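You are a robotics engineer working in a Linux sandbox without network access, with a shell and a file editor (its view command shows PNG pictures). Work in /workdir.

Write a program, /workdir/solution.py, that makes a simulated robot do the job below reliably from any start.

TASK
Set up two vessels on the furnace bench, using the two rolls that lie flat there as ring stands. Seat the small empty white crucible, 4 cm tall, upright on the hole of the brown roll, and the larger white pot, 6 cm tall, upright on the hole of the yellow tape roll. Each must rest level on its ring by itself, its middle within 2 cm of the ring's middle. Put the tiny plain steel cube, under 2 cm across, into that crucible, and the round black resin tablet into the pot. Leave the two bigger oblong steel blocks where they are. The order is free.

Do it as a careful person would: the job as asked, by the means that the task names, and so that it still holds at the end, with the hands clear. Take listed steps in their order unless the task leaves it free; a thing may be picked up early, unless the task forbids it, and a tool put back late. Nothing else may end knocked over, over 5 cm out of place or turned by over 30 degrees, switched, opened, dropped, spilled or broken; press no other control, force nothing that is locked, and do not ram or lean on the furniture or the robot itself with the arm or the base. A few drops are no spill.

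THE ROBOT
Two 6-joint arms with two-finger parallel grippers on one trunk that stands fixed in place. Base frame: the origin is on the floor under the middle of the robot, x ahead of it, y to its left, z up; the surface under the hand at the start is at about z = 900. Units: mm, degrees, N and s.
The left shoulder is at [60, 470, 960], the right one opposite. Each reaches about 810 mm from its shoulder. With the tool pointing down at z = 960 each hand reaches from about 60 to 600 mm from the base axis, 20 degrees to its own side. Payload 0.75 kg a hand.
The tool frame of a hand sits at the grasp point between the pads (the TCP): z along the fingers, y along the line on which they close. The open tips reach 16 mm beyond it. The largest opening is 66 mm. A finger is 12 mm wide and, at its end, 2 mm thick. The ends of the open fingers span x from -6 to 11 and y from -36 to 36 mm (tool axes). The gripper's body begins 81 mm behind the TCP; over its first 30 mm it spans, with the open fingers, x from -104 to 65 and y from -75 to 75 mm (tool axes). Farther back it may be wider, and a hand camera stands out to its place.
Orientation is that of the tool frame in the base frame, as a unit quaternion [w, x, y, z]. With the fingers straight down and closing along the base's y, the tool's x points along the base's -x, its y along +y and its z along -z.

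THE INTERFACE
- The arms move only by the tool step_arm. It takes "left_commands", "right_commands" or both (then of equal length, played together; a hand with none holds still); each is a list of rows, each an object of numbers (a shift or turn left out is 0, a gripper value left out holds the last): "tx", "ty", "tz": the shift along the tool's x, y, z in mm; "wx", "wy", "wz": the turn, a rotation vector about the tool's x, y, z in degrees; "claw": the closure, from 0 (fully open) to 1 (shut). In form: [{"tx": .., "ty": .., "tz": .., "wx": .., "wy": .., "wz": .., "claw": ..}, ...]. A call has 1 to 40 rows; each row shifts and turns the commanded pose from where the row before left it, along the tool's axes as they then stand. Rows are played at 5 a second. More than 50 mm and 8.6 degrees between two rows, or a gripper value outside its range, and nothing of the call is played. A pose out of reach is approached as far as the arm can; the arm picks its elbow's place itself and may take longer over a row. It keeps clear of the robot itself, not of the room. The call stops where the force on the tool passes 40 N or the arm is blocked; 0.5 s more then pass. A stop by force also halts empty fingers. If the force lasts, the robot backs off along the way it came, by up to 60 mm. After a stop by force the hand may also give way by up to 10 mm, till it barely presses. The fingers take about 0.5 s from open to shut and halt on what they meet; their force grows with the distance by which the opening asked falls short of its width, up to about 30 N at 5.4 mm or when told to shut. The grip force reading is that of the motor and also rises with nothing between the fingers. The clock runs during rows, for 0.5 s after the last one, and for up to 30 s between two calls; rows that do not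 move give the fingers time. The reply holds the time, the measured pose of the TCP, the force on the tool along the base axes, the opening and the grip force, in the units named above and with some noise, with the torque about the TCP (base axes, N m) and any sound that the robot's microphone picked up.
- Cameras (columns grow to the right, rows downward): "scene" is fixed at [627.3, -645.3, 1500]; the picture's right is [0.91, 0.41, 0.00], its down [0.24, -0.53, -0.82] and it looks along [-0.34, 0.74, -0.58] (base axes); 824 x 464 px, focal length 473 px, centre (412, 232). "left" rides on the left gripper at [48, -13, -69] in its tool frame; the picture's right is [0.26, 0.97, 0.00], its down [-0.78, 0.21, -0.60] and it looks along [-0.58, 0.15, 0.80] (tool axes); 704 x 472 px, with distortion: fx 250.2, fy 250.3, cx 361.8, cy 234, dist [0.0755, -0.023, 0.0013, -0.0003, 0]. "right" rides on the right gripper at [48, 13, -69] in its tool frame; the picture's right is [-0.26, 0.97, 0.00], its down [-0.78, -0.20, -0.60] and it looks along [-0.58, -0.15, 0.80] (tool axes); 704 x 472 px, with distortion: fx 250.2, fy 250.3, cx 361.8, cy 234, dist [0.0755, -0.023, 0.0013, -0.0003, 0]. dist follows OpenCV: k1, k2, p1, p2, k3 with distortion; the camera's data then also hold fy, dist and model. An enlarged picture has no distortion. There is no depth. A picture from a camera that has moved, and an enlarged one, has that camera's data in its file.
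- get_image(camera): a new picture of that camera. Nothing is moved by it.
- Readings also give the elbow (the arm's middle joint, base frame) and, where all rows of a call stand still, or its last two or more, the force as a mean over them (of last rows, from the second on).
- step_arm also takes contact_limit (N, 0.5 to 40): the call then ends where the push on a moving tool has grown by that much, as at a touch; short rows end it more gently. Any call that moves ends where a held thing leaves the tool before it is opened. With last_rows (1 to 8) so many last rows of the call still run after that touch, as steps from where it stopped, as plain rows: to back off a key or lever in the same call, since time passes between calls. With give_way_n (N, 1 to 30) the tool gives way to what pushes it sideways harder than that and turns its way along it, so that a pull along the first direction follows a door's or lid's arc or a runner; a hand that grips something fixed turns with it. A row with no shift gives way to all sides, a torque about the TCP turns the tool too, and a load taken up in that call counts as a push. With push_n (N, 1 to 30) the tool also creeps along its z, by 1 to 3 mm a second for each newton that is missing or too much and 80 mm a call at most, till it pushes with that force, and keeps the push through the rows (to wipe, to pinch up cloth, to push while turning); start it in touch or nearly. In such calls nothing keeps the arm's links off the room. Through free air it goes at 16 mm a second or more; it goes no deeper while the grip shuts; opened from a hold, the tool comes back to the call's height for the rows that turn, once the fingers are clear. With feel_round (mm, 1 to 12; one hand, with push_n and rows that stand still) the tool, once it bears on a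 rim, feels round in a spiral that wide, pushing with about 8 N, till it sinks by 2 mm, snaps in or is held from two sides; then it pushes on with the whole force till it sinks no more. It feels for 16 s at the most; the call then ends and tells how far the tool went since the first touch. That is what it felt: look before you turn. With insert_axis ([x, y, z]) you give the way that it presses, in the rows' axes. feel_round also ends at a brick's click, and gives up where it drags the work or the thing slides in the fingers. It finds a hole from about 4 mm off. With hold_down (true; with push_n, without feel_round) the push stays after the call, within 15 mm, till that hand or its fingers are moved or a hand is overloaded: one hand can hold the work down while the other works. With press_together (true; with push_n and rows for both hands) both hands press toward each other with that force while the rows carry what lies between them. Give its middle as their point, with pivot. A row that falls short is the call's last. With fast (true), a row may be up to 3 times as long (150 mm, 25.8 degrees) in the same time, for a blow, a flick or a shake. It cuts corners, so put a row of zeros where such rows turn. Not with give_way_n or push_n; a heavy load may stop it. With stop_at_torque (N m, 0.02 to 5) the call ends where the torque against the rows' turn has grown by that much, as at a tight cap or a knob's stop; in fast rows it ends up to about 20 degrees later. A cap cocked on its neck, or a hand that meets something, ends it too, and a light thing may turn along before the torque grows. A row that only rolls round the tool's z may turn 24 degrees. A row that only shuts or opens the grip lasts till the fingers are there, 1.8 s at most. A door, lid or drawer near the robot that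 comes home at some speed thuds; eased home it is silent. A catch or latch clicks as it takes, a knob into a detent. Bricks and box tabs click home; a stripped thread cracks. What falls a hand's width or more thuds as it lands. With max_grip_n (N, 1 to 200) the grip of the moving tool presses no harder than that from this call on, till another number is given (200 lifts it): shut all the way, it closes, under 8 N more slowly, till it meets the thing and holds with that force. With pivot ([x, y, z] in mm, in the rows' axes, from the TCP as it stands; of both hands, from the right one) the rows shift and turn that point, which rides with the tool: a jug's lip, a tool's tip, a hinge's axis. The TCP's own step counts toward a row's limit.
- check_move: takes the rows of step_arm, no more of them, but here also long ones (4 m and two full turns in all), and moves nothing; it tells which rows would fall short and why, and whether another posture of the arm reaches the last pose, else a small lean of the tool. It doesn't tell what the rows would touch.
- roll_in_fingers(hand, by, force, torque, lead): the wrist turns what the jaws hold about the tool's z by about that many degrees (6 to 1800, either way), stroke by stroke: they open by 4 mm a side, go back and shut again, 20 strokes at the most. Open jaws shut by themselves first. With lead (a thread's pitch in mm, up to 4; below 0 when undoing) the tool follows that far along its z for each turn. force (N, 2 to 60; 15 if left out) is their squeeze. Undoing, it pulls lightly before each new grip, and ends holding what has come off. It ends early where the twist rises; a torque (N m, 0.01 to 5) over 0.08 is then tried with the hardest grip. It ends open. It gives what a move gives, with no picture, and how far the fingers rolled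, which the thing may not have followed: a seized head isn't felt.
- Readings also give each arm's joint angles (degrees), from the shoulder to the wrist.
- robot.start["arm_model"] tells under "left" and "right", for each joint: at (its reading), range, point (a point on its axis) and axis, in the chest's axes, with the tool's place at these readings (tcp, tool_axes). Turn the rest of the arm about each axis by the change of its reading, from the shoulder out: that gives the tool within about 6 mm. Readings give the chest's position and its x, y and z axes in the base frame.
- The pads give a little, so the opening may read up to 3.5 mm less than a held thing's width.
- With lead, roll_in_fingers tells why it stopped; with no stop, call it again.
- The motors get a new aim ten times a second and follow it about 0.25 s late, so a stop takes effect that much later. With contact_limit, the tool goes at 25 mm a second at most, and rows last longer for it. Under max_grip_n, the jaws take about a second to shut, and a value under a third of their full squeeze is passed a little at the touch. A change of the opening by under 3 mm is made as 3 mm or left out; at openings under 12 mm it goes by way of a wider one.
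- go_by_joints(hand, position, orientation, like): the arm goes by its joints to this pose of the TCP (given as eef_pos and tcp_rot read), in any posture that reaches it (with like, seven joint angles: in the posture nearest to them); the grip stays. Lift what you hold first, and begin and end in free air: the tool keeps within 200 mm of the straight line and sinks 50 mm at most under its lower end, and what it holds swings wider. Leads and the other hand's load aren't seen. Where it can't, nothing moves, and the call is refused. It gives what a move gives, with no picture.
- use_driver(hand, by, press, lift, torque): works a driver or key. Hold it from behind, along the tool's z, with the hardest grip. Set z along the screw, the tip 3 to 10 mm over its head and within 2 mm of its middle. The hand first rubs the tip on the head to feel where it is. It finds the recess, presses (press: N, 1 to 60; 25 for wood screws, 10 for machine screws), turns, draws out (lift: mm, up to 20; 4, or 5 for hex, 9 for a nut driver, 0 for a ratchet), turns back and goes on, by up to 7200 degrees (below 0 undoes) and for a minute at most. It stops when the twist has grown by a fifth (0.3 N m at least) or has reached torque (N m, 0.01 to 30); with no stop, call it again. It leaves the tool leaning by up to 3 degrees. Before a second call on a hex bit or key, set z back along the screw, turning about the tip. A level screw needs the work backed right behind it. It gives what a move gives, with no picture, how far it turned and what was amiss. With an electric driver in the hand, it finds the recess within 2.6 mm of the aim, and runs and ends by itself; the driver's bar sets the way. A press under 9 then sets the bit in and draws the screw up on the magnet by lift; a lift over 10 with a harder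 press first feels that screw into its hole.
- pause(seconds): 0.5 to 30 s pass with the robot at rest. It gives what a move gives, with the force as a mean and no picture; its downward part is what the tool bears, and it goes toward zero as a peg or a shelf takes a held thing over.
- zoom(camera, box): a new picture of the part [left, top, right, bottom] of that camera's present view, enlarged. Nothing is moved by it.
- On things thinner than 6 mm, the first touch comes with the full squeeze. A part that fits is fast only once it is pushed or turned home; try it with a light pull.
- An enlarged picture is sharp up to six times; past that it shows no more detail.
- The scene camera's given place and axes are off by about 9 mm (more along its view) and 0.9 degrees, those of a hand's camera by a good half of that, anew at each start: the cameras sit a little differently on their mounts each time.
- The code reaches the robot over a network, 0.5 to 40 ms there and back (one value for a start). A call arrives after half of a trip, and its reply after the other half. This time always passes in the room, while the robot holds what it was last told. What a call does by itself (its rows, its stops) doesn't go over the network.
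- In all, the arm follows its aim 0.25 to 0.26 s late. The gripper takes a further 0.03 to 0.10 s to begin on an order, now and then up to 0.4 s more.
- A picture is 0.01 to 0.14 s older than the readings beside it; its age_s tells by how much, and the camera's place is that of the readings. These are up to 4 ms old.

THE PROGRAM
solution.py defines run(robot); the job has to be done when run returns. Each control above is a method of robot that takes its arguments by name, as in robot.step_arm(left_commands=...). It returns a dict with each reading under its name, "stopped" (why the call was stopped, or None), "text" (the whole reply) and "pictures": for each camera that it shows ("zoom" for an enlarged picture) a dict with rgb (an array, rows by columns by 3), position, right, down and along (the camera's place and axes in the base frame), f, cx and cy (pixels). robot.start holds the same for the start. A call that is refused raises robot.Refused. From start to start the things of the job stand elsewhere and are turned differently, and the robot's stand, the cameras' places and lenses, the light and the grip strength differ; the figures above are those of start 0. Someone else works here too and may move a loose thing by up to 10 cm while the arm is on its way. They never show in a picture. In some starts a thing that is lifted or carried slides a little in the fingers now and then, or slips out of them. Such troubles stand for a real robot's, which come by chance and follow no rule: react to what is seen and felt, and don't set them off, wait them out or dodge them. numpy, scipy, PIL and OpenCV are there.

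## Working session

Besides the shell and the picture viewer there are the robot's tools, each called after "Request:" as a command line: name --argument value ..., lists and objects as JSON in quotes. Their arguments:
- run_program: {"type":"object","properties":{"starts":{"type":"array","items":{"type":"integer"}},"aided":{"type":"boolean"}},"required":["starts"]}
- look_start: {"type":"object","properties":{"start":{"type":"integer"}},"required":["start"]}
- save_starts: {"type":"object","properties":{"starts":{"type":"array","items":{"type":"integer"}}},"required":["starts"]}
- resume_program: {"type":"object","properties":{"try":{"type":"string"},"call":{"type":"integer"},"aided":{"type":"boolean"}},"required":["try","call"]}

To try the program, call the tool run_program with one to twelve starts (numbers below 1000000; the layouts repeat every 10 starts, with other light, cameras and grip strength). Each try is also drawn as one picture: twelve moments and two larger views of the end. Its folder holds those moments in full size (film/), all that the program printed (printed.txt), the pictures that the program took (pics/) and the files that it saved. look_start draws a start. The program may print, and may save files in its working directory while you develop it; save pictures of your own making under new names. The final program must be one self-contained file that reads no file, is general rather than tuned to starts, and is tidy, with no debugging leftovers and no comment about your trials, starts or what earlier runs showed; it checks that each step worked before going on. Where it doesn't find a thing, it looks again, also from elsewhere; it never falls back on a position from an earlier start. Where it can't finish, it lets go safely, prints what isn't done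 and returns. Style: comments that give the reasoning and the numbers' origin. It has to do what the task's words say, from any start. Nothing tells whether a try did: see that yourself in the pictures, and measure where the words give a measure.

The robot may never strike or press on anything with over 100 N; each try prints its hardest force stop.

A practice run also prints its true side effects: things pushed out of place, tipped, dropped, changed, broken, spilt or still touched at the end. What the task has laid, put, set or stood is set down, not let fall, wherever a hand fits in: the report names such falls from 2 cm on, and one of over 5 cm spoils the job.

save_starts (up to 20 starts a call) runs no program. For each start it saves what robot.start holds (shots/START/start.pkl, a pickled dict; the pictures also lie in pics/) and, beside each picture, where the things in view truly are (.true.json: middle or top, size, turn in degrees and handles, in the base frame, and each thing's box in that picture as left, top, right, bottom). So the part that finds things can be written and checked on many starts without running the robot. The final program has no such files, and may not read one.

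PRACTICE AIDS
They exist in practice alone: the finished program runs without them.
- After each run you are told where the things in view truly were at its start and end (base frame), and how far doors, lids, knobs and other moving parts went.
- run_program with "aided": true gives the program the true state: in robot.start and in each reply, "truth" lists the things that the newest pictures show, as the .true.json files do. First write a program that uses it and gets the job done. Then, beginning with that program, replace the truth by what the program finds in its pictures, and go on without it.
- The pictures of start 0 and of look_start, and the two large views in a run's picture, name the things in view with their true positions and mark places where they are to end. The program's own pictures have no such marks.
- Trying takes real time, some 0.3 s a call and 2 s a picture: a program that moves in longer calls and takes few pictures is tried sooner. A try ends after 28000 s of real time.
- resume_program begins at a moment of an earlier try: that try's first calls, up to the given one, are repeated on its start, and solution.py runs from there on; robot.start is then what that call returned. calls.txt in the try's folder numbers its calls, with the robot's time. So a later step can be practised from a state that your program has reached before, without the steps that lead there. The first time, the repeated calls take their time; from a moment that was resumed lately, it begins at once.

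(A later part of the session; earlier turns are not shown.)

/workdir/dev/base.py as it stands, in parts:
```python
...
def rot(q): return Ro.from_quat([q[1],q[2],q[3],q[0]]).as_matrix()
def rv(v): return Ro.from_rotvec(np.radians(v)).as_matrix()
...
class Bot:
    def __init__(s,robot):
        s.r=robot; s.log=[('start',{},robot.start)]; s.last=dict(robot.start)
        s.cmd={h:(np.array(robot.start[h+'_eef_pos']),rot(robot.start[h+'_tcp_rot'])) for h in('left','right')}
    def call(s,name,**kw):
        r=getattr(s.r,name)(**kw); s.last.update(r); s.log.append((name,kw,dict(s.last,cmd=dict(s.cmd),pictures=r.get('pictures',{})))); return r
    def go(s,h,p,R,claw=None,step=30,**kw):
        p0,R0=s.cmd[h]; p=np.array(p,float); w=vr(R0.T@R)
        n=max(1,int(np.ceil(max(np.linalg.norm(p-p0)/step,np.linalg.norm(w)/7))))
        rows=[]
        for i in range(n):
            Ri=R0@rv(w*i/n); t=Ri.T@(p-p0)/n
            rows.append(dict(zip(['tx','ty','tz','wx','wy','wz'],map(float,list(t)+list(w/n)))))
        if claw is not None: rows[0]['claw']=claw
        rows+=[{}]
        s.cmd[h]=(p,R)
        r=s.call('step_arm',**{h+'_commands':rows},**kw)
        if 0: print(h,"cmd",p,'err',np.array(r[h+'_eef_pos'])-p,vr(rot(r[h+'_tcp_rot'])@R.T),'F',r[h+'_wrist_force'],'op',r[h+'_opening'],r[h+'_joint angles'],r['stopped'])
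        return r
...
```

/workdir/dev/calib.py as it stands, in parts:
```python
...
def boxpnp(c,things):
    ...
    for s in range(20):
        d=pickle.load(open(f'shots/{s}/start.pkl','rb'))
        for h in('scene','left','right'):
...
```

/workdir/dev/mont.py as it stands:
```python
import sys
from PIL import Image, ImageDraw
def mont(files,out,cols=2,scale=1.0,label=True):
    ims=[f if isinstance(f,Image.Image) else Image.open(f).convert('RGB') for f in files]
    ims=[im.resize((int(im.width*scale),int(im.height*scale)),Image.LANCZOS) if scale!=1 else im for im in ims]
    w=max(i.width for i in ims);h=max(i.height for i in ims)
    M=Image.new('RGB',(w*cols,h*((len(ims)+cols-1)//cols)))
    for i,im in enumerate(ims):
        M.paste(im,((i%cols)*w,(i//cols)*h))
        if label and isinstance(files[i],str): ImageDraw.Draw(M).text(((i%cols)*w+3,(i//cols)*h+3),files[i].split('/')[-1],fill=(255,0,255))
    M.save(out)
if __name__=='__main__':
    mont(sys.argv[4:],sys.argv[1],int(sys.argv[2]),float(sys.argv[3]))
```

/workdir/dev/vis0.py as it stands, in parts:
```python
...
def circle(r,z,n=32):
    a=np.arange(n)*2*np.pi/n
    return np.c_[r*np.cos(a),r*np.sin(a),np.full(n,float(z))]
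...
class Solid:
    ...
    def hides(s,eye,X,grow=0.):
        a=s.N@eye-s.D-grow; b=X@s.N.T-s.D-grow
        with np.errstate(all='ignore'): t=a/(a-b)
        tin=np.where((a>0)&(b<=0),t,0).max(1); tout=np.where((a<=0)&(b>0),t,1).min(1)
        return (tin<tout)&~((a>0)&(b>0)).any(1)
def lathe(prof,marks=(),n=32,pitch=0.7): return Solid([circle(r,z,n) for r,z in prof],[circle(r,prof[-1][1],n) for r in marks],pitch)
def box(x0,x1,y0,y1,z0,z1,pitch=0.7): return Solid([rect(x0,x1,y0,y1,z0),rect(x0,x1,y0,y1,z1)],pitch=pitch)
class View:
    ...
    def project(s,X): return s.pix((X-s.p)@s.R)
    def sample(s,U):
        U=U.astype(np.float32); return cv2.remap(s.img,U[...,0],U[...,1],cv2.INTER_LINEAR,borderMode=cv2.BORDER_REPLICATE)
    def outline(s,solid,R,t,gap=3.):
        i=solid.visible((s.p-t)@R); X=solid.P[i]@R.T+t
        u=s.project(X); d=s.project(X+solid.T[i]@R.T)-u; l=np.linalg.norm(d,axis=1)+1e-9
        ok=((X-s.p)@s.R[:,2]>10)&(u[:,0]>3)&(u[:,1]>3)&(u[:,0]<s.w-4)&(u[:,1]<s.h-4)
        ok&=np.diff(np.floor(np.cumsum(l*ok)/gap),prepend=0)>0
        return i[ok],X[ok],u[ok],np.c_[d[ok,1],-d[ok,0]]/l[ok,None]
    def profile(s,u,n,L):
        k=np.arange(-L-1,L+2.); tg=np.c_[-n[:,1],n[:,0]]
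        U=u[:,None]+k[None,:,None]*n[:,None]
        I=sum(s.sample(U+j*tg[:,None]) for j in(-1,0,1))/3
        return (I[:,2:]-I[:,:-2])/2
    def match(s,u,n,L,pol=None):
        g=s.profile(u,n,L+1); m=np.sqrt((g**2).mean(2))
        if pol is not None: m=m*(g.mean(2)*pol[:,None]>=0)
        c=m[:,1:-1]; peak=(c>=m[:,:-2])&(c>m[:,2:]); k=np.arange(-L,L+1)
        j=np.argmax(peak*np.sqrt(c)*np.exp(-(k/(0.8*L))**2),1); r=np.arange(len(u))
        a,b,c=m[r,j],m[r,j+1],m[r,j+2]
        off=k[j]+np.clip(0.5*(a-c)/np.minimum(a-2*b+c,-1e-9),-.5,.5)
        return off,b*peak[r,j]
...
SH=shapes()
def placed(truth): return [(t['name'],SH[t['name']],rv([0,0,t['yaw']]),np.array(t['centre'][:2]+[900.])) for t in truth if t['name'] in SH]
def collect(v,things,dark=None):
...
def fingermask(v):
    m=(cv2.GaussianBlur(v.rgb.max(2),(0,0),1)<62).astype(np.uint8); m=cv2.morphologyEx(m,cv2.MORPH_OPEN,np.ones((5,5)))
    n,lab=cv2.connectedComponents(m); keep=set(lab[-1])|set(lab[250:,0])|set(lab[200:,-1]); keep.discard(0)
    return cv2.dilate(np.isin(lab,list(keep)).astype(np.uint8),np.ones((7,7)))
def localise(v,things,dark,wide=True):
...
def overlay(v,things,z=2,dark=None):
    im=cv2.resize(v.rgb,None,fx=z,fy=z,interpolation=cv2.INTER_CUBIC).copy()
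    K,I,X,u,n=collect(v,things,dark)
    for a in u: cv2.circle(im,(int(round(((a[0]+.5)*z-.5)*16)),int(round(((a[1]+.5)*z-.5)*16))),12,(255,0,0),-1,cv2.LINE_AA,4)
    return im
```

View /workdir/v/m.png

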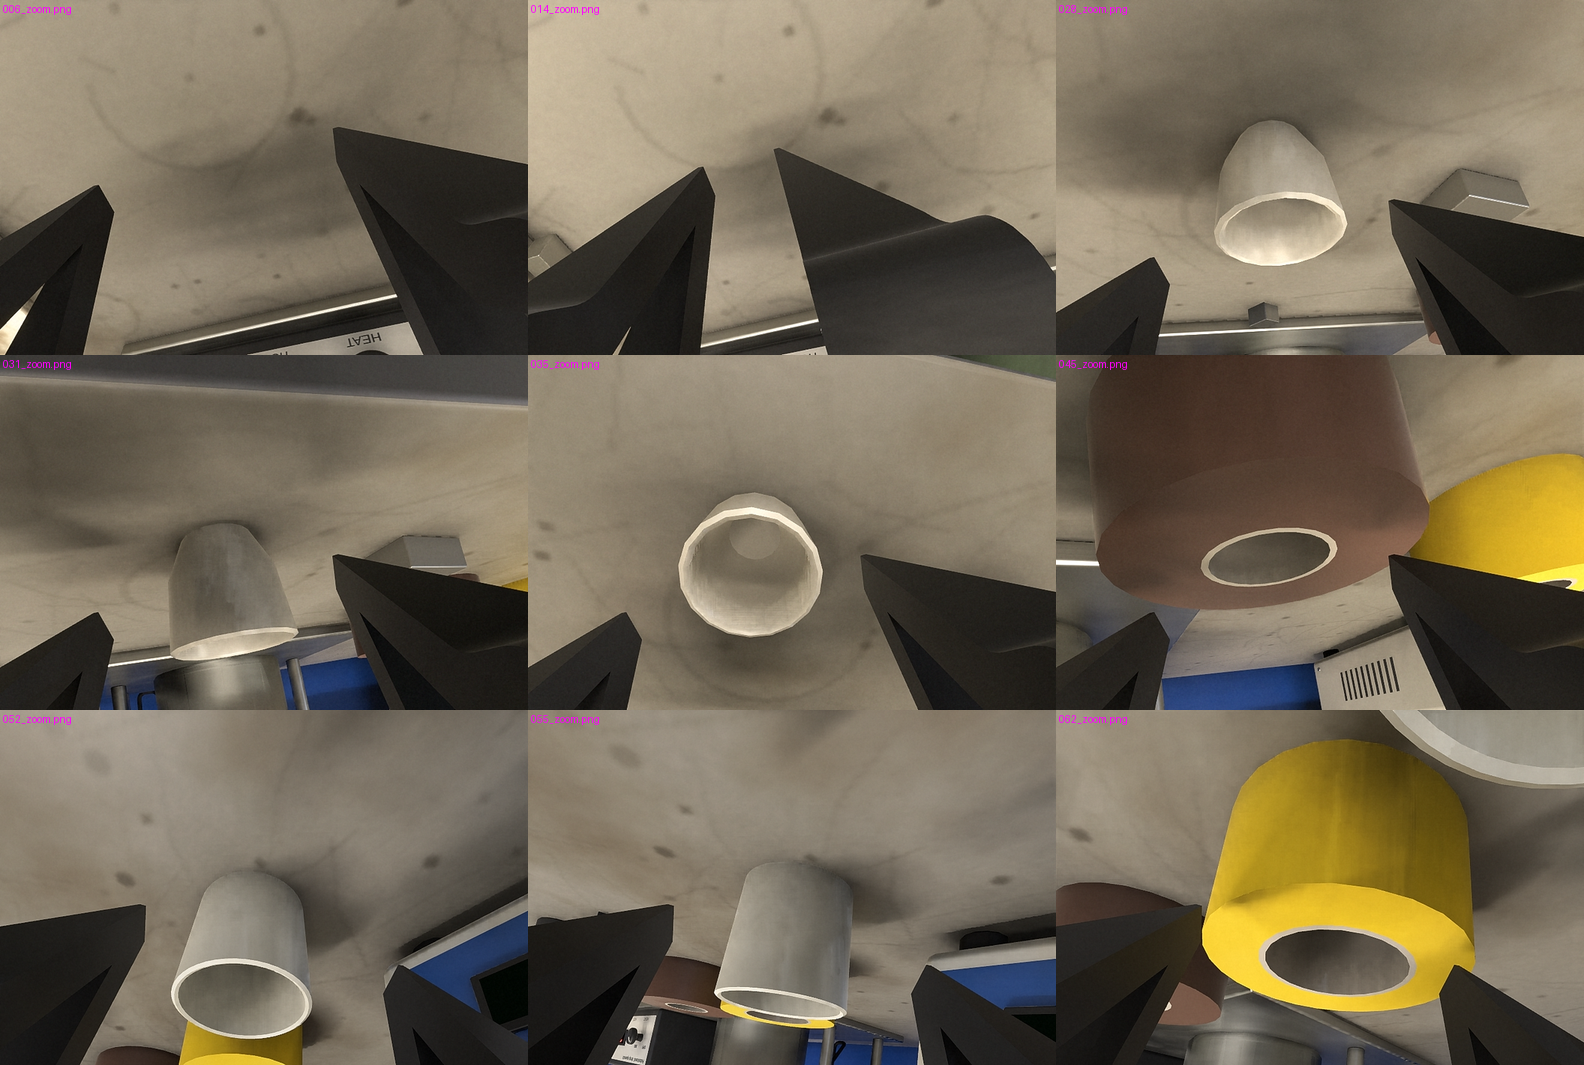

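View /workdir/v/m2.png

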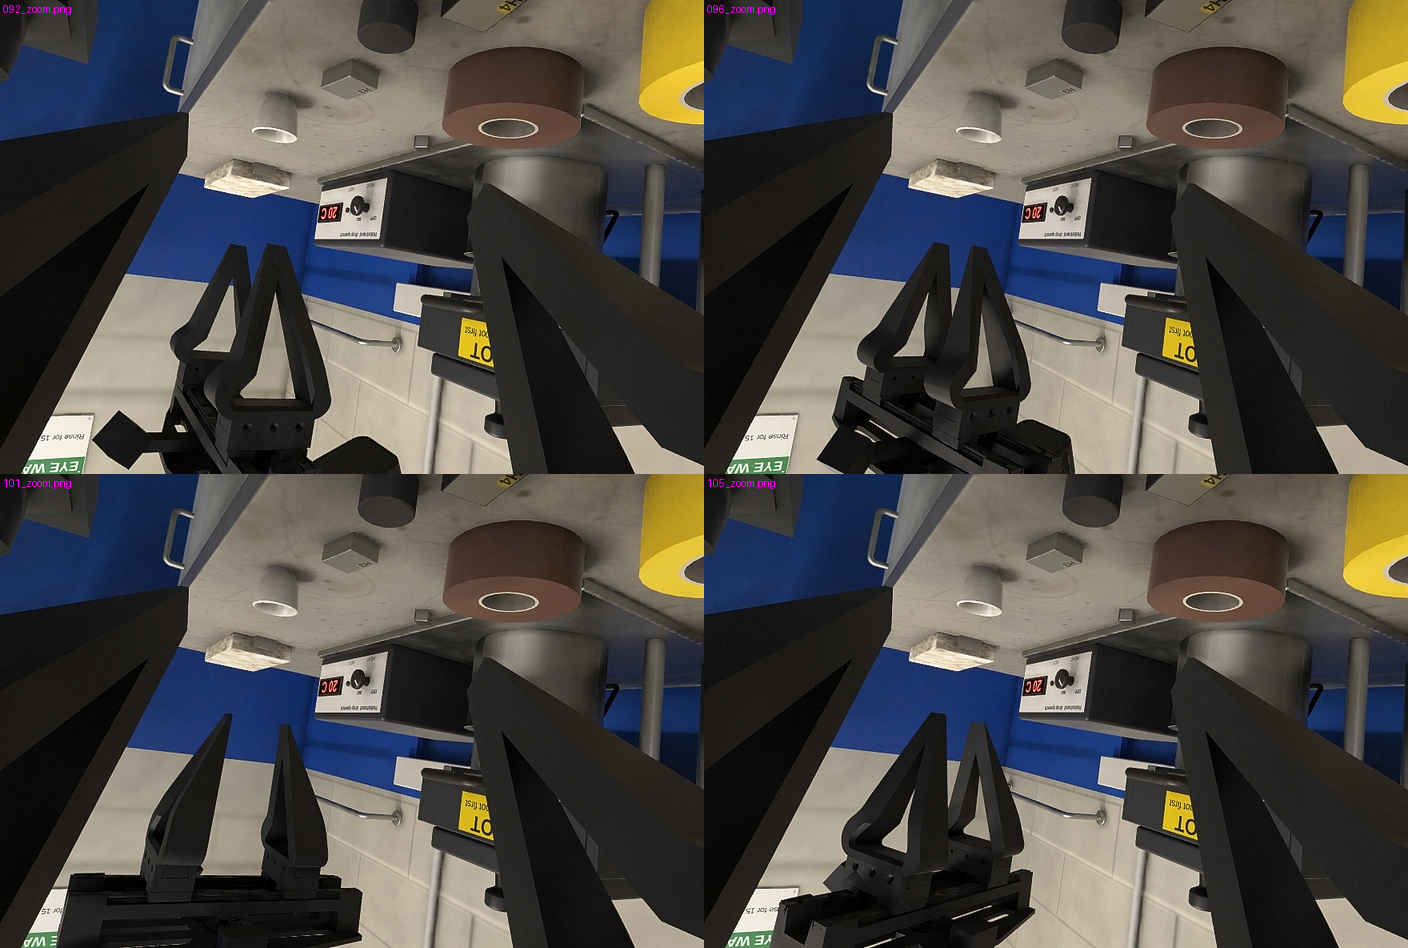

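```bash
cd /workdir; cat > dev/t3.py <<'EOF'
from vis0 import *
from PIL import Image
from mont import mont
# finger shape fit
LEN=38
def fcorn(s,sg,op):
    xa,xb,t0,sa,sb,so,si=s; y=op/2
    r0=np.array([[xa,y,16],[xb,y,16],[xb,y+t0,16],[xa,y+t0,16]])
    r1=np.array([[xa-sa*LEN,y+si*LEN,16-LEN],[xb+sb*LEN,y+si*LEN,16-LEN],[xb+sb*LEN,y+t0+so*LEN,16-LEN],[xa-sa*LEN,y+t0+so*LEN,16-LEN]])
    return np.array([r0,r1])*[1,sg,1]
pics=[]
def add(key,h,c,r):
    v=View(c); Rt=rot(r[h+'_tcp_rot']); pt=np.array(r[h+'_eef_pos']); sg=1 if h=='right' else -1
    v.p0=np.array([47.8,12.7*sg,-68.6]); a=np.array([-0.577,-0.153*sg,0.8025]); ri=np.array([-0.2562*sg,0.9666,0]); M=np.c_[ri,np.cross(a,ri),a]; u,_,w=np.linalg.svd(M); v.R0=u@w
    pics.append((key,v,r[h+'_opening']))
for s in range(20):
    d=pickle.load(open(f'shots/{s}/start.pkl','rb'))
    for h in('left','right'): add((s,h),h,d['pictures'][h],d)
log=pickle.load(open('runs/004_start4/log.pkl','rb'))
Z=[(kw['camera'],r) for n,kw,r in log if n=='zoom']
for h,r in Z[:5]+Z[16:21]: add((4,h),h,r['pictures']['zoom'],r)
keys=sorted({p[0] for p in pics}); M={k:np.zeros(6) for k in keys}
S=np.array([-5.,5,1.5,.3,.3,.33,0])
def setv(v,x): v.p=v.p0+x[:3]; v.R=rv(x[3:])@v.R0
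ED=[((0,i),(0,(i+1)%4)) for i in range(4)]+[((0,i),(1,i)) for i in range(4)]
def samples(v,op,S):
    out=[]
    for sg in(1,-1):
        C=fcorn(S,sg,op); so=Solid(C,pitch=100); fa=so.N@v.p>so.D
        for e,(a,b) in enumerate(ED):
            f=(fa[0],fa[1+e]) if e<4 else (fa[1+(e-5)%4],fa[1+e-4])
            if f[0]==f[1]: continue
            for t in (np.linspace(.2,.8,4) if e<4 else np.linspace(.05,1,12)):
                if e<4 and np.linalg.norm(C[a]-C[b])<4: continue
                out.append((0 if sg>0 else 1,*a,*b,t))
    return np.array(out)
def pts(sm,op,S):
    C=np.array([fcorn(S,1,op),fcorn(S,-1,op)]); i=sm[:,:5].astype(int); A=C[i[:,0],i[:,1],i[:,2]];B=C[i[:,0],i[:,3],i[:,4]]
    return A+sm[:,5:]*(B-A),B-A,C.mean((1,2))[i[:,0]]
def corr(v,op,L):
    sm=samples(v,op,S); X,T,mid=pts(sm,op,S); u=v.project(X); d=v.project(X+T*.01)-u; n=np.c_[d[:,1],-d[:,0]]/np.linalg.norm(d,axis=1)[:,None]
    n*=np.sign(((u-v.project(mid))*n).sum(1))[:,None]
    off,m=v.match(u,n,int(L*v.f[0]/250),np.ones(len(u))); ok=(m>0.05)&(u>4).all(1)&(u[:,0]<v.w-4)&(u[:,1]<v.h-4)
    return sm[ok],(u+off[:,None]*n)[ok],n[ok]
# coarse
for k in keys:
    v,op=[(v,op) for kk,v,op in pics if kk==k][0]; setv(v,np.zeros(6)); sm=samples(v,op,S); X,T,mid=pts(sm,op,S); u=v.project(X); d=v.project(X+T*.01)-u; n=np.c_[d[:,1],-d[:,0]]/np.linalg.norm(d,axis=1)[:,None]; n*=np.sign(((u-v.project(mid))*n).sum(1))[:,None]
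    g=np.arange(-12,12.1,1); G=np.array([[a,b,c] for a in g for b in g for c in g]); U=v.project(X[None]-G[:,None])
    sc=np.tanh(3*(v.sample(U+3*n)-v.sample(U-3*n)).mean(2)).mean(1); M[k][:3]=G[sc.argmax()]
for it,L in enumerate((10,8,6,5,4,3,3)):
    D=[]
    for k,v,op in pics: setv(v,M[k]); D.append(corr(v,op,L))
    def res(x):
        Sx=x[:7]; o=[]
        for (k,v,op),(sm,tg,n) in zip(pics,D):
            j=7+6*keys.index(k); setv(v,x[j:j+6]); o.append(((v.project(pts(sm,op,Sx)[0])-tg)*n).sum(1)*(1 if v.f[0]>300 else .7))
        m=x[7:].reshape(-1,6); return np.r_[np.concatenate(o),(m/[4,4,4,.4,.4,.4]).ravel()*.3]
    x0=np.r_[S,np.concatenate([M[k] for k in keys])]
    import scipy.sparse as sp
    rows=np.concatenate([np.full(len(d[0]),keys.index(p[0])) for p,d in zip(pics,D)]+[np.repeat(np.arange(len(keys)),6)])
    J=np.c_[np.ones((len(rows),7)),np.repeat(rows[:,None]==np.arange(len(keys)),6,1)]
    s=least_squares(res,x0,jac_sparsity=sp.csr_matrix(J),loss='cauchy',f_scale=L/6,max_nfev=15,x_scale='jac'); S=s.x[:7]
    for i,k in enumerate(keys): M[k]=s.x[7+6*i:13+6*i]
    print(np.round(S,3).tolist(),np.median(np.abs(s.fun)))
A=np.array([M[k] for k in keys]); print(A.mean(0),A.std(0),np.abs(A).max(0)); print(M[(4,'right')],M[(4,'left')],M[(3,'right')],M[(14,'right')],M[(13,'right')])
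ims=[]
for k,v,op in [pics[40],pics[42],pics[46],pics[1]]:
    setv(v,M[k]); im=v.rgb.copy()
    for a in v.project(pts(samples(v,op,S),op,S)[0]): cv2.circle(im,(int(a[0]*16),int(a[1]*16)),16,(255,0,0),-1,cv2.LINE_AA,4)
    ims.append(Image.fromarray(im))
mont(ims,'v/m.png',2,.8)
EOF
time python3 dev/t3.py
```

```text
[-6.107, 5.738, 2.051, 0.261, 0.25, 0.313, 0.047] 0.4779030084519262
[-6.145, 5.599, 2.414, 0.272, 0.24, 0.332, 0.059] 0.29296103409578933
[-5.978, 5.489, 2.442, 0.281, 0.238, 0.339, 0.064] 0.21362841543310038
[-5.827, 5.446, 2.477, 0.292, 0.234, 0.353, 0.069] 0.1709768766385396
[-5.716, 5.395, 2.478, 0.3, 0.232, 0.356, 0.072] 0.1564554543928322
[-5.637, 5.352, 2.522, 0.306, 0.231, 0.359, 0.074] 0.12461848852029064
[-5.574, 5.306, 2.572, 0.311, 0.23, 0.362, 0.077] 0.11506453353804846
[-3.15  0.12  1.26 -0.01 -0.13  0.  ] [3.67 2.84 3.35 0.34 0.3  0.24] [11.37  7.56 11.2   0.78  0.76  0.58]
[ 2.17  6.29 -3.94 -0.54  0.18 -0.08] [1.02 1.58 0.26 0.16 0.25 0.03] [ 2.37 -1.48  2.36 -0.23  0.08  0.09] [-2.84 -4.68  3.22 -0.28  0.02  0.38] [ 0.63  0.56 -1.41 -0.33 -0.47 -0.04]
real	0m10.024s
user	0m9.882s
sys	0m0.456s
```

```bash
cd /workdir; sed -i 's/jac_sparsity=sp.csr_matrix(J),/jac=lambda x:sjac(res,x,J),/; s/max_nfev=15/max_nfev=25/; s/^S=np.array.*/S=np.array([-2.6,8.3,2.5,.31,.23,.36,0.07])/' dev/t3.py
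sed -i '/^# coarse/i def sjac(res,x,J):\n    f=res(x); O=np.zeros(J.shape)\n    for i in range(7):\n        d=np.zeros(len(x)); d[i]=1e-4; O[:,i]=(res(x+d)-f)/1e-4\n    for i in range(6):\n        d=np.zeros(len(x)); d[7+i::6]=1e-4; O[:,7+i::6]=((res(x+d)-f)/1e-4)[:,None]*J[:,7+i::6]\n    return O' dev/t3.py; time python3 dev/t3.py | tail -4
cat > dev/t4.py <<'EOF'
from vis0 import *
import vis0
from PIL import Image
from mont import mont
SH.update({'crucible':lathe([(12.5,0),(20.3,14),(22.6,38.5),(22.0,40)],[19.8]),'emery cloth roll':lathe([(50,0),(50,40)],[21,19]),'dosing pot':lathe([(27.5,0),(32,60)],[29]),'tape roll':lathe([(45,0),(45,50)],[25,23.3])})
exec(open('dev/shape_over.py').read())
log=pickle.load(open('runs/004_start4/log.pkl','rb')); acc={}; ims=[]; out=[]
for i,(n,kw,r) in enumerate(log):
    if n!='get_image': continue
    h=kw['camera']; th=placed(log[0][2]['truth']); now={t['name']:t for t in r['truth']}
    if 'dosing pot' in now: th=[t for t in th if t[0]!='dosing pot']+placed([now['dosing pot']])
    else: th=[t for t in th if t[0]!='dosing pot']
    v=View(r['pictures'][h]); dark=fingermask(v); q=localise(v,th,dark); out.append(('004_start4',i,h,v.p,v.R,q if q[1]>250 else (0,0)))
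    if i+1<len(log) and log[i+1][0]=='zoom' and q[0]>.5:
        z=View(log[i+1][2]['pictures']['zoom']); z.p=v.p+z.p0-v.p0; z.R=v.R@v.R0.T@z.R0; dk=fingermask(z)
        for nm,so,R,t in th:
            if np.linalg.norm(t-z.p)>200: continue
            t=t.copy()
            for L in(6,4,3):
                K,I,X,u,nn=collect(z,[(nm,so,R,t)],dk)
                if len(I)<150: break
                off,m=z.match(u,nn,L); tg=u+off[:,None]*nn
                t[:2]+=least_squares(lambda x:((z.project(X+[x[0],x[1],0])-tg)*nn).sum(1)*m/(m+.02),[0,0],loss='cauchy').x
            else:
                K,I,X,u,nn=collect(z,[(nm,so,R,t)],dk); off,m=z.match(u,nn,3)
                rad=(X-t)*[1,1,0]; rad/=np.linalg.norm(rad,axis=1)[:,None]; g=((z.project(X+rad*.1)-u)*nn).sum(1)*10
                for tag in set(so.G[I]):
                    k=(so.G[I]==tag)&(np.abs(g)>1.5)&(m>.01); acc.setdefault((nm,tag),[]).extend(off[k]/g[k])
                if nm in('crucible','dosing pot'): 
                    c=u.mean(0); ims.append(Image.fromarray(overlay(z,[(nm,so,R,t)],2,dk)).crop((c[0]*2-260,c[1]*2-260,c[0]*2+260,c[1]*2+260)))
pickle.dump(out,open('v/poses.pkl','wb'))
for k in sorted(acc):
    if len(acc[k])>5: print(k[0],k[1],len(acc[k]),np.percentile(acc[k],[25,50,75]))
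mont(ims[:6],'v/m.png',3,.9)
EOF
echo "" > dev/shape_over.py; python3 dev/t4.py; python3 dev/t2.py
```

```text
[-1.949, 7.921, 1.908, 0.358, 0.202, 0.435, 0.099] 0.060480275089366334
[-1.951, 7.918, 1.91, 0.358, 0.202, 0.435, 0.099] 0.06083202801332811
[-0.25  0.11 -1.07 -0.02  0.04  0.  ] [3.82 2.86 3.46 0.3  0.27 0.3 ] [7.49 7.42 8.68 0.59 0.81 0.75]
[ 5.31  7.11 -6.06 -0.14  0.23 -0.03] [ 4.6   1.69 -1.76  0.09  0.03  0.28] [ 5.25 -1.14  0.2  -0.    0.33  0.04] [ 0.05 -3.46  1.09  0.37  0.11  0.67] [ 3.53  1.23 -3.61  0.   -0.31  0.01]
crucible 0 57 [0.28 0.37 0.48]
crucible 1 60 [-0.21 -0.09  0.02]
crucible 2 275 [-0.27 -0.15  0.02]
crucible 3 524 [0.06 0.22 0.58]
crucible 50 53 [-0.34 -0.08  0.17]
crucible 51 132 [-0.49 -0.33 -0.17]
crucible 52 8 [-0.29  0.09  0.3 ]
crucible 100 452 [-0.13  0.07  0.31]
dosing pot 0 347 [0.21 0.26 0.32]
dosing pot 1 907 [-0.05 -0.01  0.05]
dosing pot 50 423 [-0.03  0.09  0.23]
dosing pot 100 697 [-0.12 -0.05 -0.01]
emery cloth roll 0 140 [-0.13 -0.03  0.05]
emery cloth roll 1 399 [-0.14 -0.03  0.1 ]
emery cloth roll 50 119 [-0.07 -0.    0.02]
emery cloth roll 100 193 [-0.01  0.88  0.97]
emery cloth roll 101 199 [0.38 0.56 0.75]
tape roll 0 134 [-0.05  0.    0.08]
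tape roll 1 142 [-0.09  0.03  0.14]
tape roll 50 108 [-0.02  0.03  0.1 ]
tape roll 100 115 [-0.61 -0.45 -0.19]
tape roll 101 73 [0.96 1.13 1.42]
004_start4 left fk-read [0.45 0.34 0.51]
[ 1.02 -0.08  0.21 -2.83  0.38  0.41  2.72  4.91 -0.17  0.05  0.12 -0.06  0.    0.    0.  ] rms [0.56 0.97 1.18 0.08 0.13 0.09]
[ 1.04 -0.48 -0.25 -2.71  1.01  0.42  4.07  0.04 -1.15 -0.06  0.38 -0.02  6.17  0.39 -5.67] rms [0.37 0.42 0.61 0.08 0.13 0.07]
004_start4 right fk-read [0.49 0.52 0.53]
[ 0.47  0.65 -0.45 -1.27  0.28  0.99  4.2   5.89 -5.75 -0.53  0.41  0.06  0.    0.    0.  ] rms [2.56 0.93 1.33 0.28 1.19 0.28]
[  0.01   1.24  -2.8   -1.27   1.96   0.59   3.31   6.26 -10.61  -0.59   0.47   0.02  -5.33  -0.48 -12.82] rms [1.69 0.97 1.63 0.28 1.18 0.3 ]
real	0m14.688s
user	0m24.678s
sys	0m0.394s
```

```bash
cd /workdir
cat > dev/shape_over.py <<'EOF'
SH.update({'crucible':lathe([(12.9,0),(20.1,14),(22.4,38.5),(22.2,40)],[19.9]),'emery cloth roll':lathe([(50,0),(50,40)],[22,19.5]),'dosing pot':lathe([(27.75,0),(32,60)],[29]),'tape roll':lathe([(45,0),(45,50)],[24.5,22.5])})
EOF
cat > dev/t5.py <<'EOF'
from vis0 import *
from calib import boxpnp
exec(open('dev/shape_over.py').read())
OFFS={0:(0,0),1:(0,0),2:(100,-50),3:(50,-50),4:(50,-50),5:(0,0),6:(100,-50),7:(50,150),8:(100,-50),9:(50,-50)}
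V={}
for s in range(20):
    d=pickle.load(open(f'shots/{s}/start.pkl','rb')); tr={}
    for h in('scene','left','right'):
        for t in json.load(open(f'shots/{s}/pics/000_{h}.true.json'))['things']: tr[(t['name'],tuple(t['centre']))]=t
    for h in('scene','right','left'):
        c=d['pictures'][h]; v=View(c)
        if h=='scene': x,v.p,v.R,_,_=boxpnp(c,json.load(open(f'shots/{s}/pics/000_{h}.true.json'))['things'])
        try: q=localise(v,placed(tr.values()),None if h=='scene' else fingermask(v),wide=h!='scene')
        except Exception as e: continue
        if q[0]>.7 and q[1]>200: V[s,h]=(c,v.p-[*OFFS[s%10],0],v.R)
pickle.dump(V,open('v/views.pkl','wb')); print(list(V))
def view(k):
    c,p,R=V[k]; v=View(c); v.p=p; v.R=R; return v
def ray(k,u):
    v=view(k); return v.p,v.R@np.r_[(np.array(u)+.5-v.cc)/v.f,1]
def bp(s,u,ax,val): p,d=ray((s,'scene'),u); return p+d*(val-p[ax])/d[ax]
print('lid',[bp(0,u,2,1180) for u in[(554,215),(737,247),(750,392),(520,335)]])
print('body',[bp(0,u,2,1148) for u in[(499,345),(777,436)]])
print('oven',[bp(8,u,1,138) for u in[(470,264),(662,258),(490,30),(752,31)]])
print('plate',[bp(8,u,2,912) for u in[(523,364),(548,463)]],bp(16,(577,329),2,912))
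print('bench',[bp(8,u,2,900) for u in[(380,95),(369,460)]])
print('ctrl',[bp(11,u,0,520) for u in[(643,217),(637,267),(715,281),(727,232)]])
EOF
python3 dev/t5.py
```

```text
[(0, 'scene'), (0, 'right'), (0, 'left'), (1, 'scene'), (1, 'right'), (2, 'scene'), (2, 'right'), (3, 'scene'), (3, 'right'), (3, 'left'), (4, 'scene'), (4, 'right'), (5, 'scene'), (5, 'right'), (5, 'left'), (6, 'scene'), (6, 'left'), (7, 'scene'), (7, 'right'), (7, 'left'), (8, 'scene'), (8, 'left'), (9, 'scene'), (9, 'right'), (10, 'scene'), (10, 'right'), (10, 'left'), (11, 'scene'), (11, 'right'), (12, 'scene'), (12, 'right'), (12, 'left'), (13, 'scene'), (13, 'left'), (14, 'scene'), (14, 'right'), (15, 'scene'), (15, 'right'), (15, 'left'), (16, 'scene'), (17, 'scene'), (17, 'right'), (17, 'left'), (18, 'scene'), (18, 'left'), (19, 'scene'), (19, 'right')]
lid [array([ 584.89, -132.7 , 1180.  ]), array([ 783.99, -112.92, 1180.  ]), array([ 772.71, -327.86, 1180.  ]), array([ 593.25, -344.29, 1180.  ])]
body [array([ 575.07, -334.11, 1148.  ]), array([ 802.44, -333.77, 1148.  ])]
oven [array([449.88, 138.  , 949.9 ]), array([850.54, 138.  , 955.42]), array([ 440.69,  138.  , 1401.75]), array([ 840.57,  138.  , 1400.74])]
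plate [array([512.26, -84.38, 912.  ]), array([ 507.22, -256.28,  912.  ])] [514.34 -79.77 912.  ]
bench [array([ 255.44, 1238.38,  900.  ]), array([ 251.92, -235.58,  900.  ])]
ctrl [array([ 520.  , -364.25, 1019.97]), array([ 520.  , -375.59,  916.92]), array([ 520.  , -501.2 ,  922.26]), array([ 520.  , -492.84, 1021.95])]
```

```bash
cd /workdir; cat > dev/furn.py <<'EOF'
FB={'oven':[452,850,138,628,915,1400],'door':[426,452,138,628,1018,1398],'panel':[440,452,138,628,915,1015],'ohandle':[388,426,209,221,1150,1265],
'plate':[510,830,-540,-80,900,912],'body':[575,800,-332,-110,1075,1150],'lid':[582,782,-320,-120,1152,1182],'ghandle':[504,575,-265,-175,1077,1089],
'ctrl':[520,760,-505,-365,912,1022],'knob':[492,520,-437,-407,951,981],'bench':[250,900,-1000,1250,870,900]}
EOF
cat > dev/t6.py <<'EOF'
from vis0 import *
from PIL import Image
from mont import mont
exec(open('dev/furn.py').read())
V=pickle.load(open('v/views.pkl','rb'))
def view(k):
    c,p,R=V[k]; v=View(c); v.p=p; v.R=R; return v
th=[(k,box(*b,pitch=3),np.eye(3),np.zeros(3)) for k,b in FB.items()]+[('q',lathe([(78,912),(78,1024)],pitch=3),np.eye(3),np.array([635,-220,0]))]
ims=[]
for a in sys.argv[1:]:
    s,h,*cr=a.split(','); im=Image.fromarray(overlay(view((int(s),h)),th,2))
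    ims.append(im.crop([2*int(c) for c in cr]) if cr else im)
mont(ims,'v/m.png',2,1)
EOF
python3 dev/t6.py 19,scene,200,0,720,330 14,scene,0,30,420,360 1,scene,420,134,824,464 16,scene,400,0,824,464
```

```text
(no output)
```

View /workdir/v/m.png

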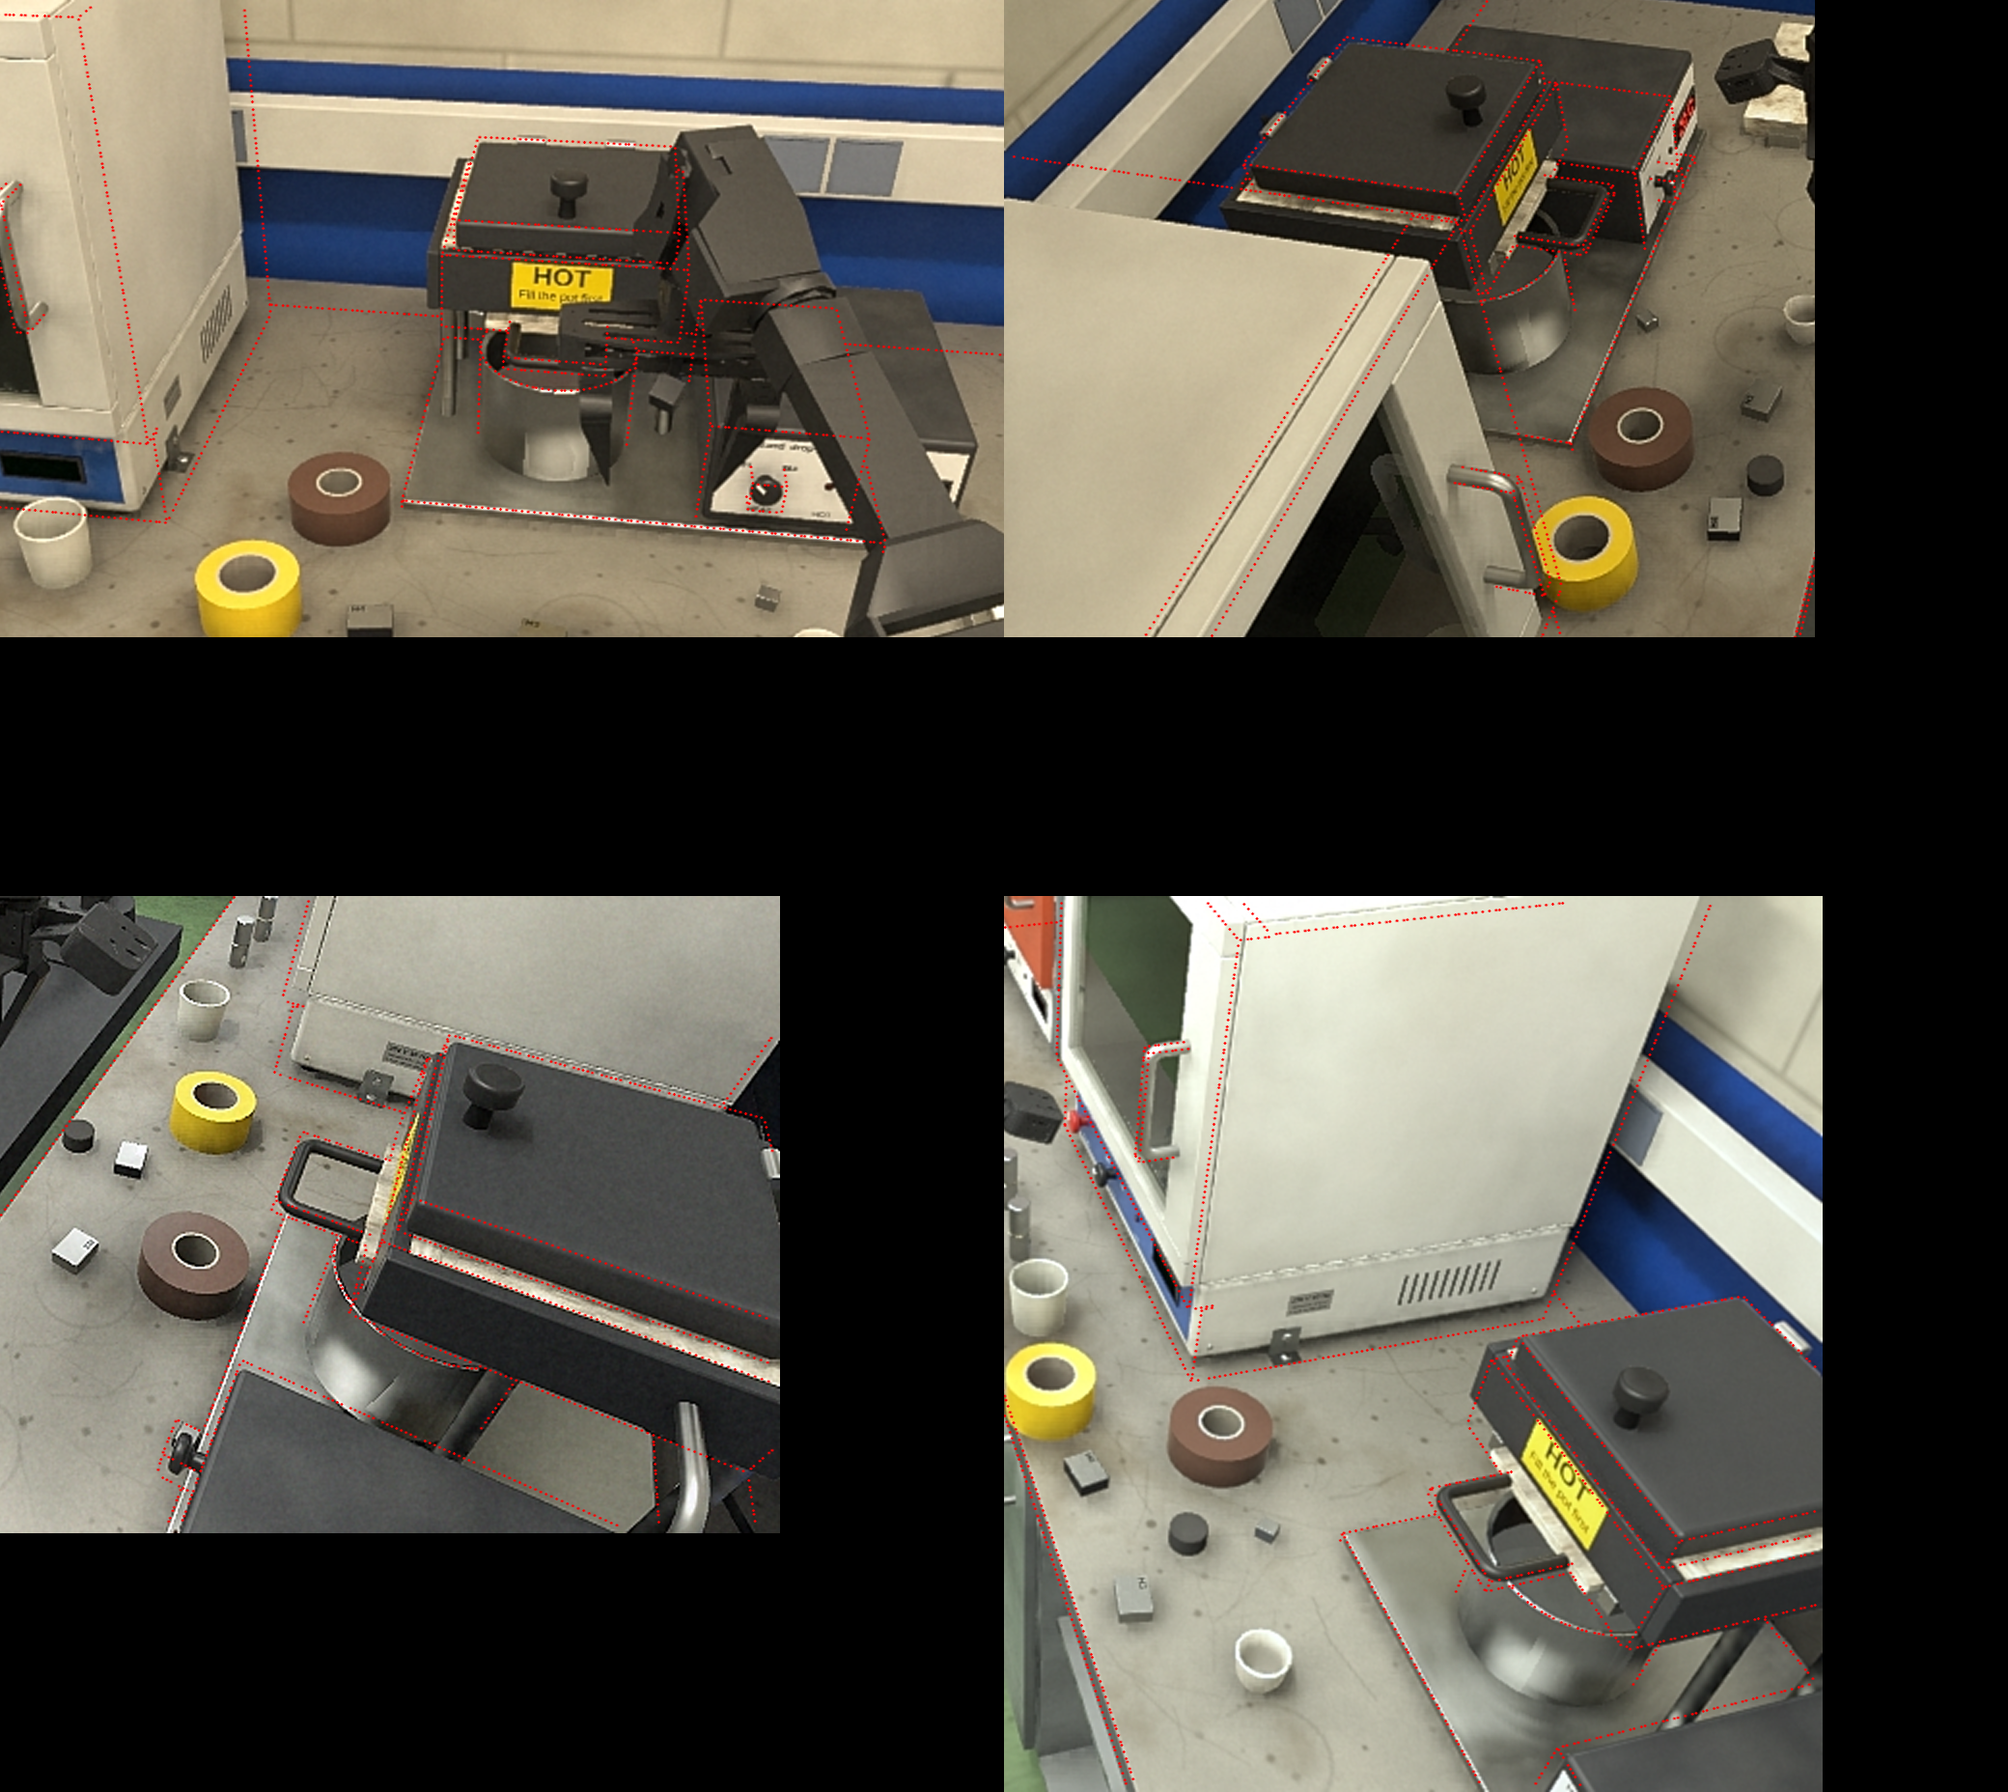

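```bash
cd /workdir; cat > dev/t7.py <<'EOF'
from vis0 import *
V=pickle.load(open('v/views.pkl','rb')); VS=[]
for k,(c,p,R) in V.items():
    v=View(c); v.p=p; v.R=R; VS.append((v,None if k[1]=='scene' else fingermask(v)))
log=pickle.load(open('runs/004_start4/log.pkl','rb'))
for run,i,h,p,R,q in pickle.load(open('v/poses.pkl','rb')):
    if q[0]>.7: v=View(log[i][2]['pictures'][h]); v.p=p-[50,-50,0]; v.R=R; VS.append((v,fingermask(v)))
FB={'oven':[452,840,160,620,915,1395],'door':[430,452,160,620,1018,1395],'panel':[445,453,170,610,925,1010],'ohandle':[388,426,209,221,1150,1265],
'plate':[510,830,-600,-80,900,912],'body':[575,800,-335,-105,1090,1150],'lid':[582,782,-320,-120,1152,1182],'ghandle':[504,575,-265,-175,1077,1089],
'ctrl':[520,760,-590,-372,912,1022],'bench':[250,900,-1000,1250,870,900],'label':[574.5,575,-267,-173,1098,1145]}
I3=np.eye(3);Z=np.zeros(3)
SO={k:box(*b,pitch=6) for k,b in FB.items()}
def score(name,b,face):
    so=box(*b,pitch=6); tot=[]
    for v,dk in VS:
        i,X,u,n=v.outline(so,I3,Z); ok=np.abs(X[:,face//2]-b[face])<1e-3
        if not ok.any(): continue
        X,u,n=X[ok],u[ok],n[ok]; ok=np.ones(len(u),bool)
        for k,s2 in SO.items():
            if k!=name: ok&=~s2.hides(v.p,X,-2.)
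        if dk is not None: ok&=dk[u[:,1].astype(int),u[:,0].astype(int)]==0
        if ok.any():
            m=np.sqrt((v.profile(u[ok],n[ok],0)[:,0]**2).mean(1)); tot.append(m/(m+.05))
    return np.concatenate(tot).mean() if tot else 0
for it,g in enumerate((np.arange(-16,16.1,2),np.arange(-5,5.1,1))):
    for name,b in FB.items():
        o=[]
        for f in range(6):
            if name=='label' and f==1: b[1]=b[0]+.5; continue
            c=[]
            for d in g:
                bb=list(b); bb[f]+=d
                if name=='label' and f==0: bb[1]=bb[0]+.5
                c.append(score(name,bb,f) if bb[f|1]>bb[f&6] else 0)
            c=np.array(c)
            if c.max()>1.25*np.median(c): b[f]+=g[c.argmax()]
            o.append('%.2f/%.2f'%(c.max(),np.median(c)))
        SO[name]=box(*b,pitch=6)
        if it: print(name,[float(a) for a in b],' '.join(o))
EOF
time python3 dev/t7.py
```

```text
oven [450.0, 840.0, 172.0, 620.0, 917.0, 1396.0] 0.57/0.47 0.13/0.13 0.46/0.43 0.56/0.55 0.73/0.66 0.49/0.33
door [430.0, 450.0, 170.0, 628.0, 1018.0, 1395.0] 0.56/0.48 0.51/0.44 0.49/0.44 0.63/0.62 0.69/0.63 0.50/0.43
panel [451.0, 452.0, 183.0, 610.0, 915.0, 1002.0] 0.73/0.68 0.71/0.00 0.69/0.49 0.54/0.46 0.77/0.67 0.75/0.63
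ohandle [388.0, 426.0, 209.0, 219.0, 1156.0, 1259.0] 0.60/0.50 0.42/0.34 0.54/0.53 0.61/0.57 0.51/0.46 0.62/0.57
plate [512.0, 830.0, -595.0, -80.0, 908.0, 912.0] 0.60/0.53 0.34/0.33 0.44/0.35 0.43/0.38 0.56/0.51 0.48/0.45
body [579.0, 806.0, -344.0, -95.0, 1090.0, 1150.0] 0.64/0.56 0.57/0.47 0.59/0.46 0.62/0.51 0.65/0.52 0.58/0.53
lid [582.0, 778.0, -320.0, -122.0, 1150.0, 1180.0] 0.50/0.48 0.60/0.51 0.56/0.50 0.55/0.48 0.58/0.54 0.50/0.45
ghandle [516.0, 583.0, -263.0, -175.0, 1079.0, 1087.0] 0.63/0.58 0.72/0.64 0.63/0.55 0.60/0.52 0.67/0.60 0.62/0.58
ctrl [520.0, 776.0, -598.0, -370.0, 912.0, 1022.0] 0.54/0.51 0.32/0.31 0.62/0.57 0.49/0.43 0.50/0.41 0.50/0.46
bench [250.0, 900.0, -1000.0, 1271.0, 868.0, 898.0] 0.66/0.40 0.18/0.18 0.22/0.21 0.36/0.29 0.60/0.58 0.54/0.52
label [578.5, 579.0, -265.0, -175.0, 1098.0, 1145.0] 0.79/0.66 0.80/0.69 0.80/0.66 0.78/0.63 0.79/0.73
real	0m56.345s
user	0m56.201s
sys	0m0.348s
```

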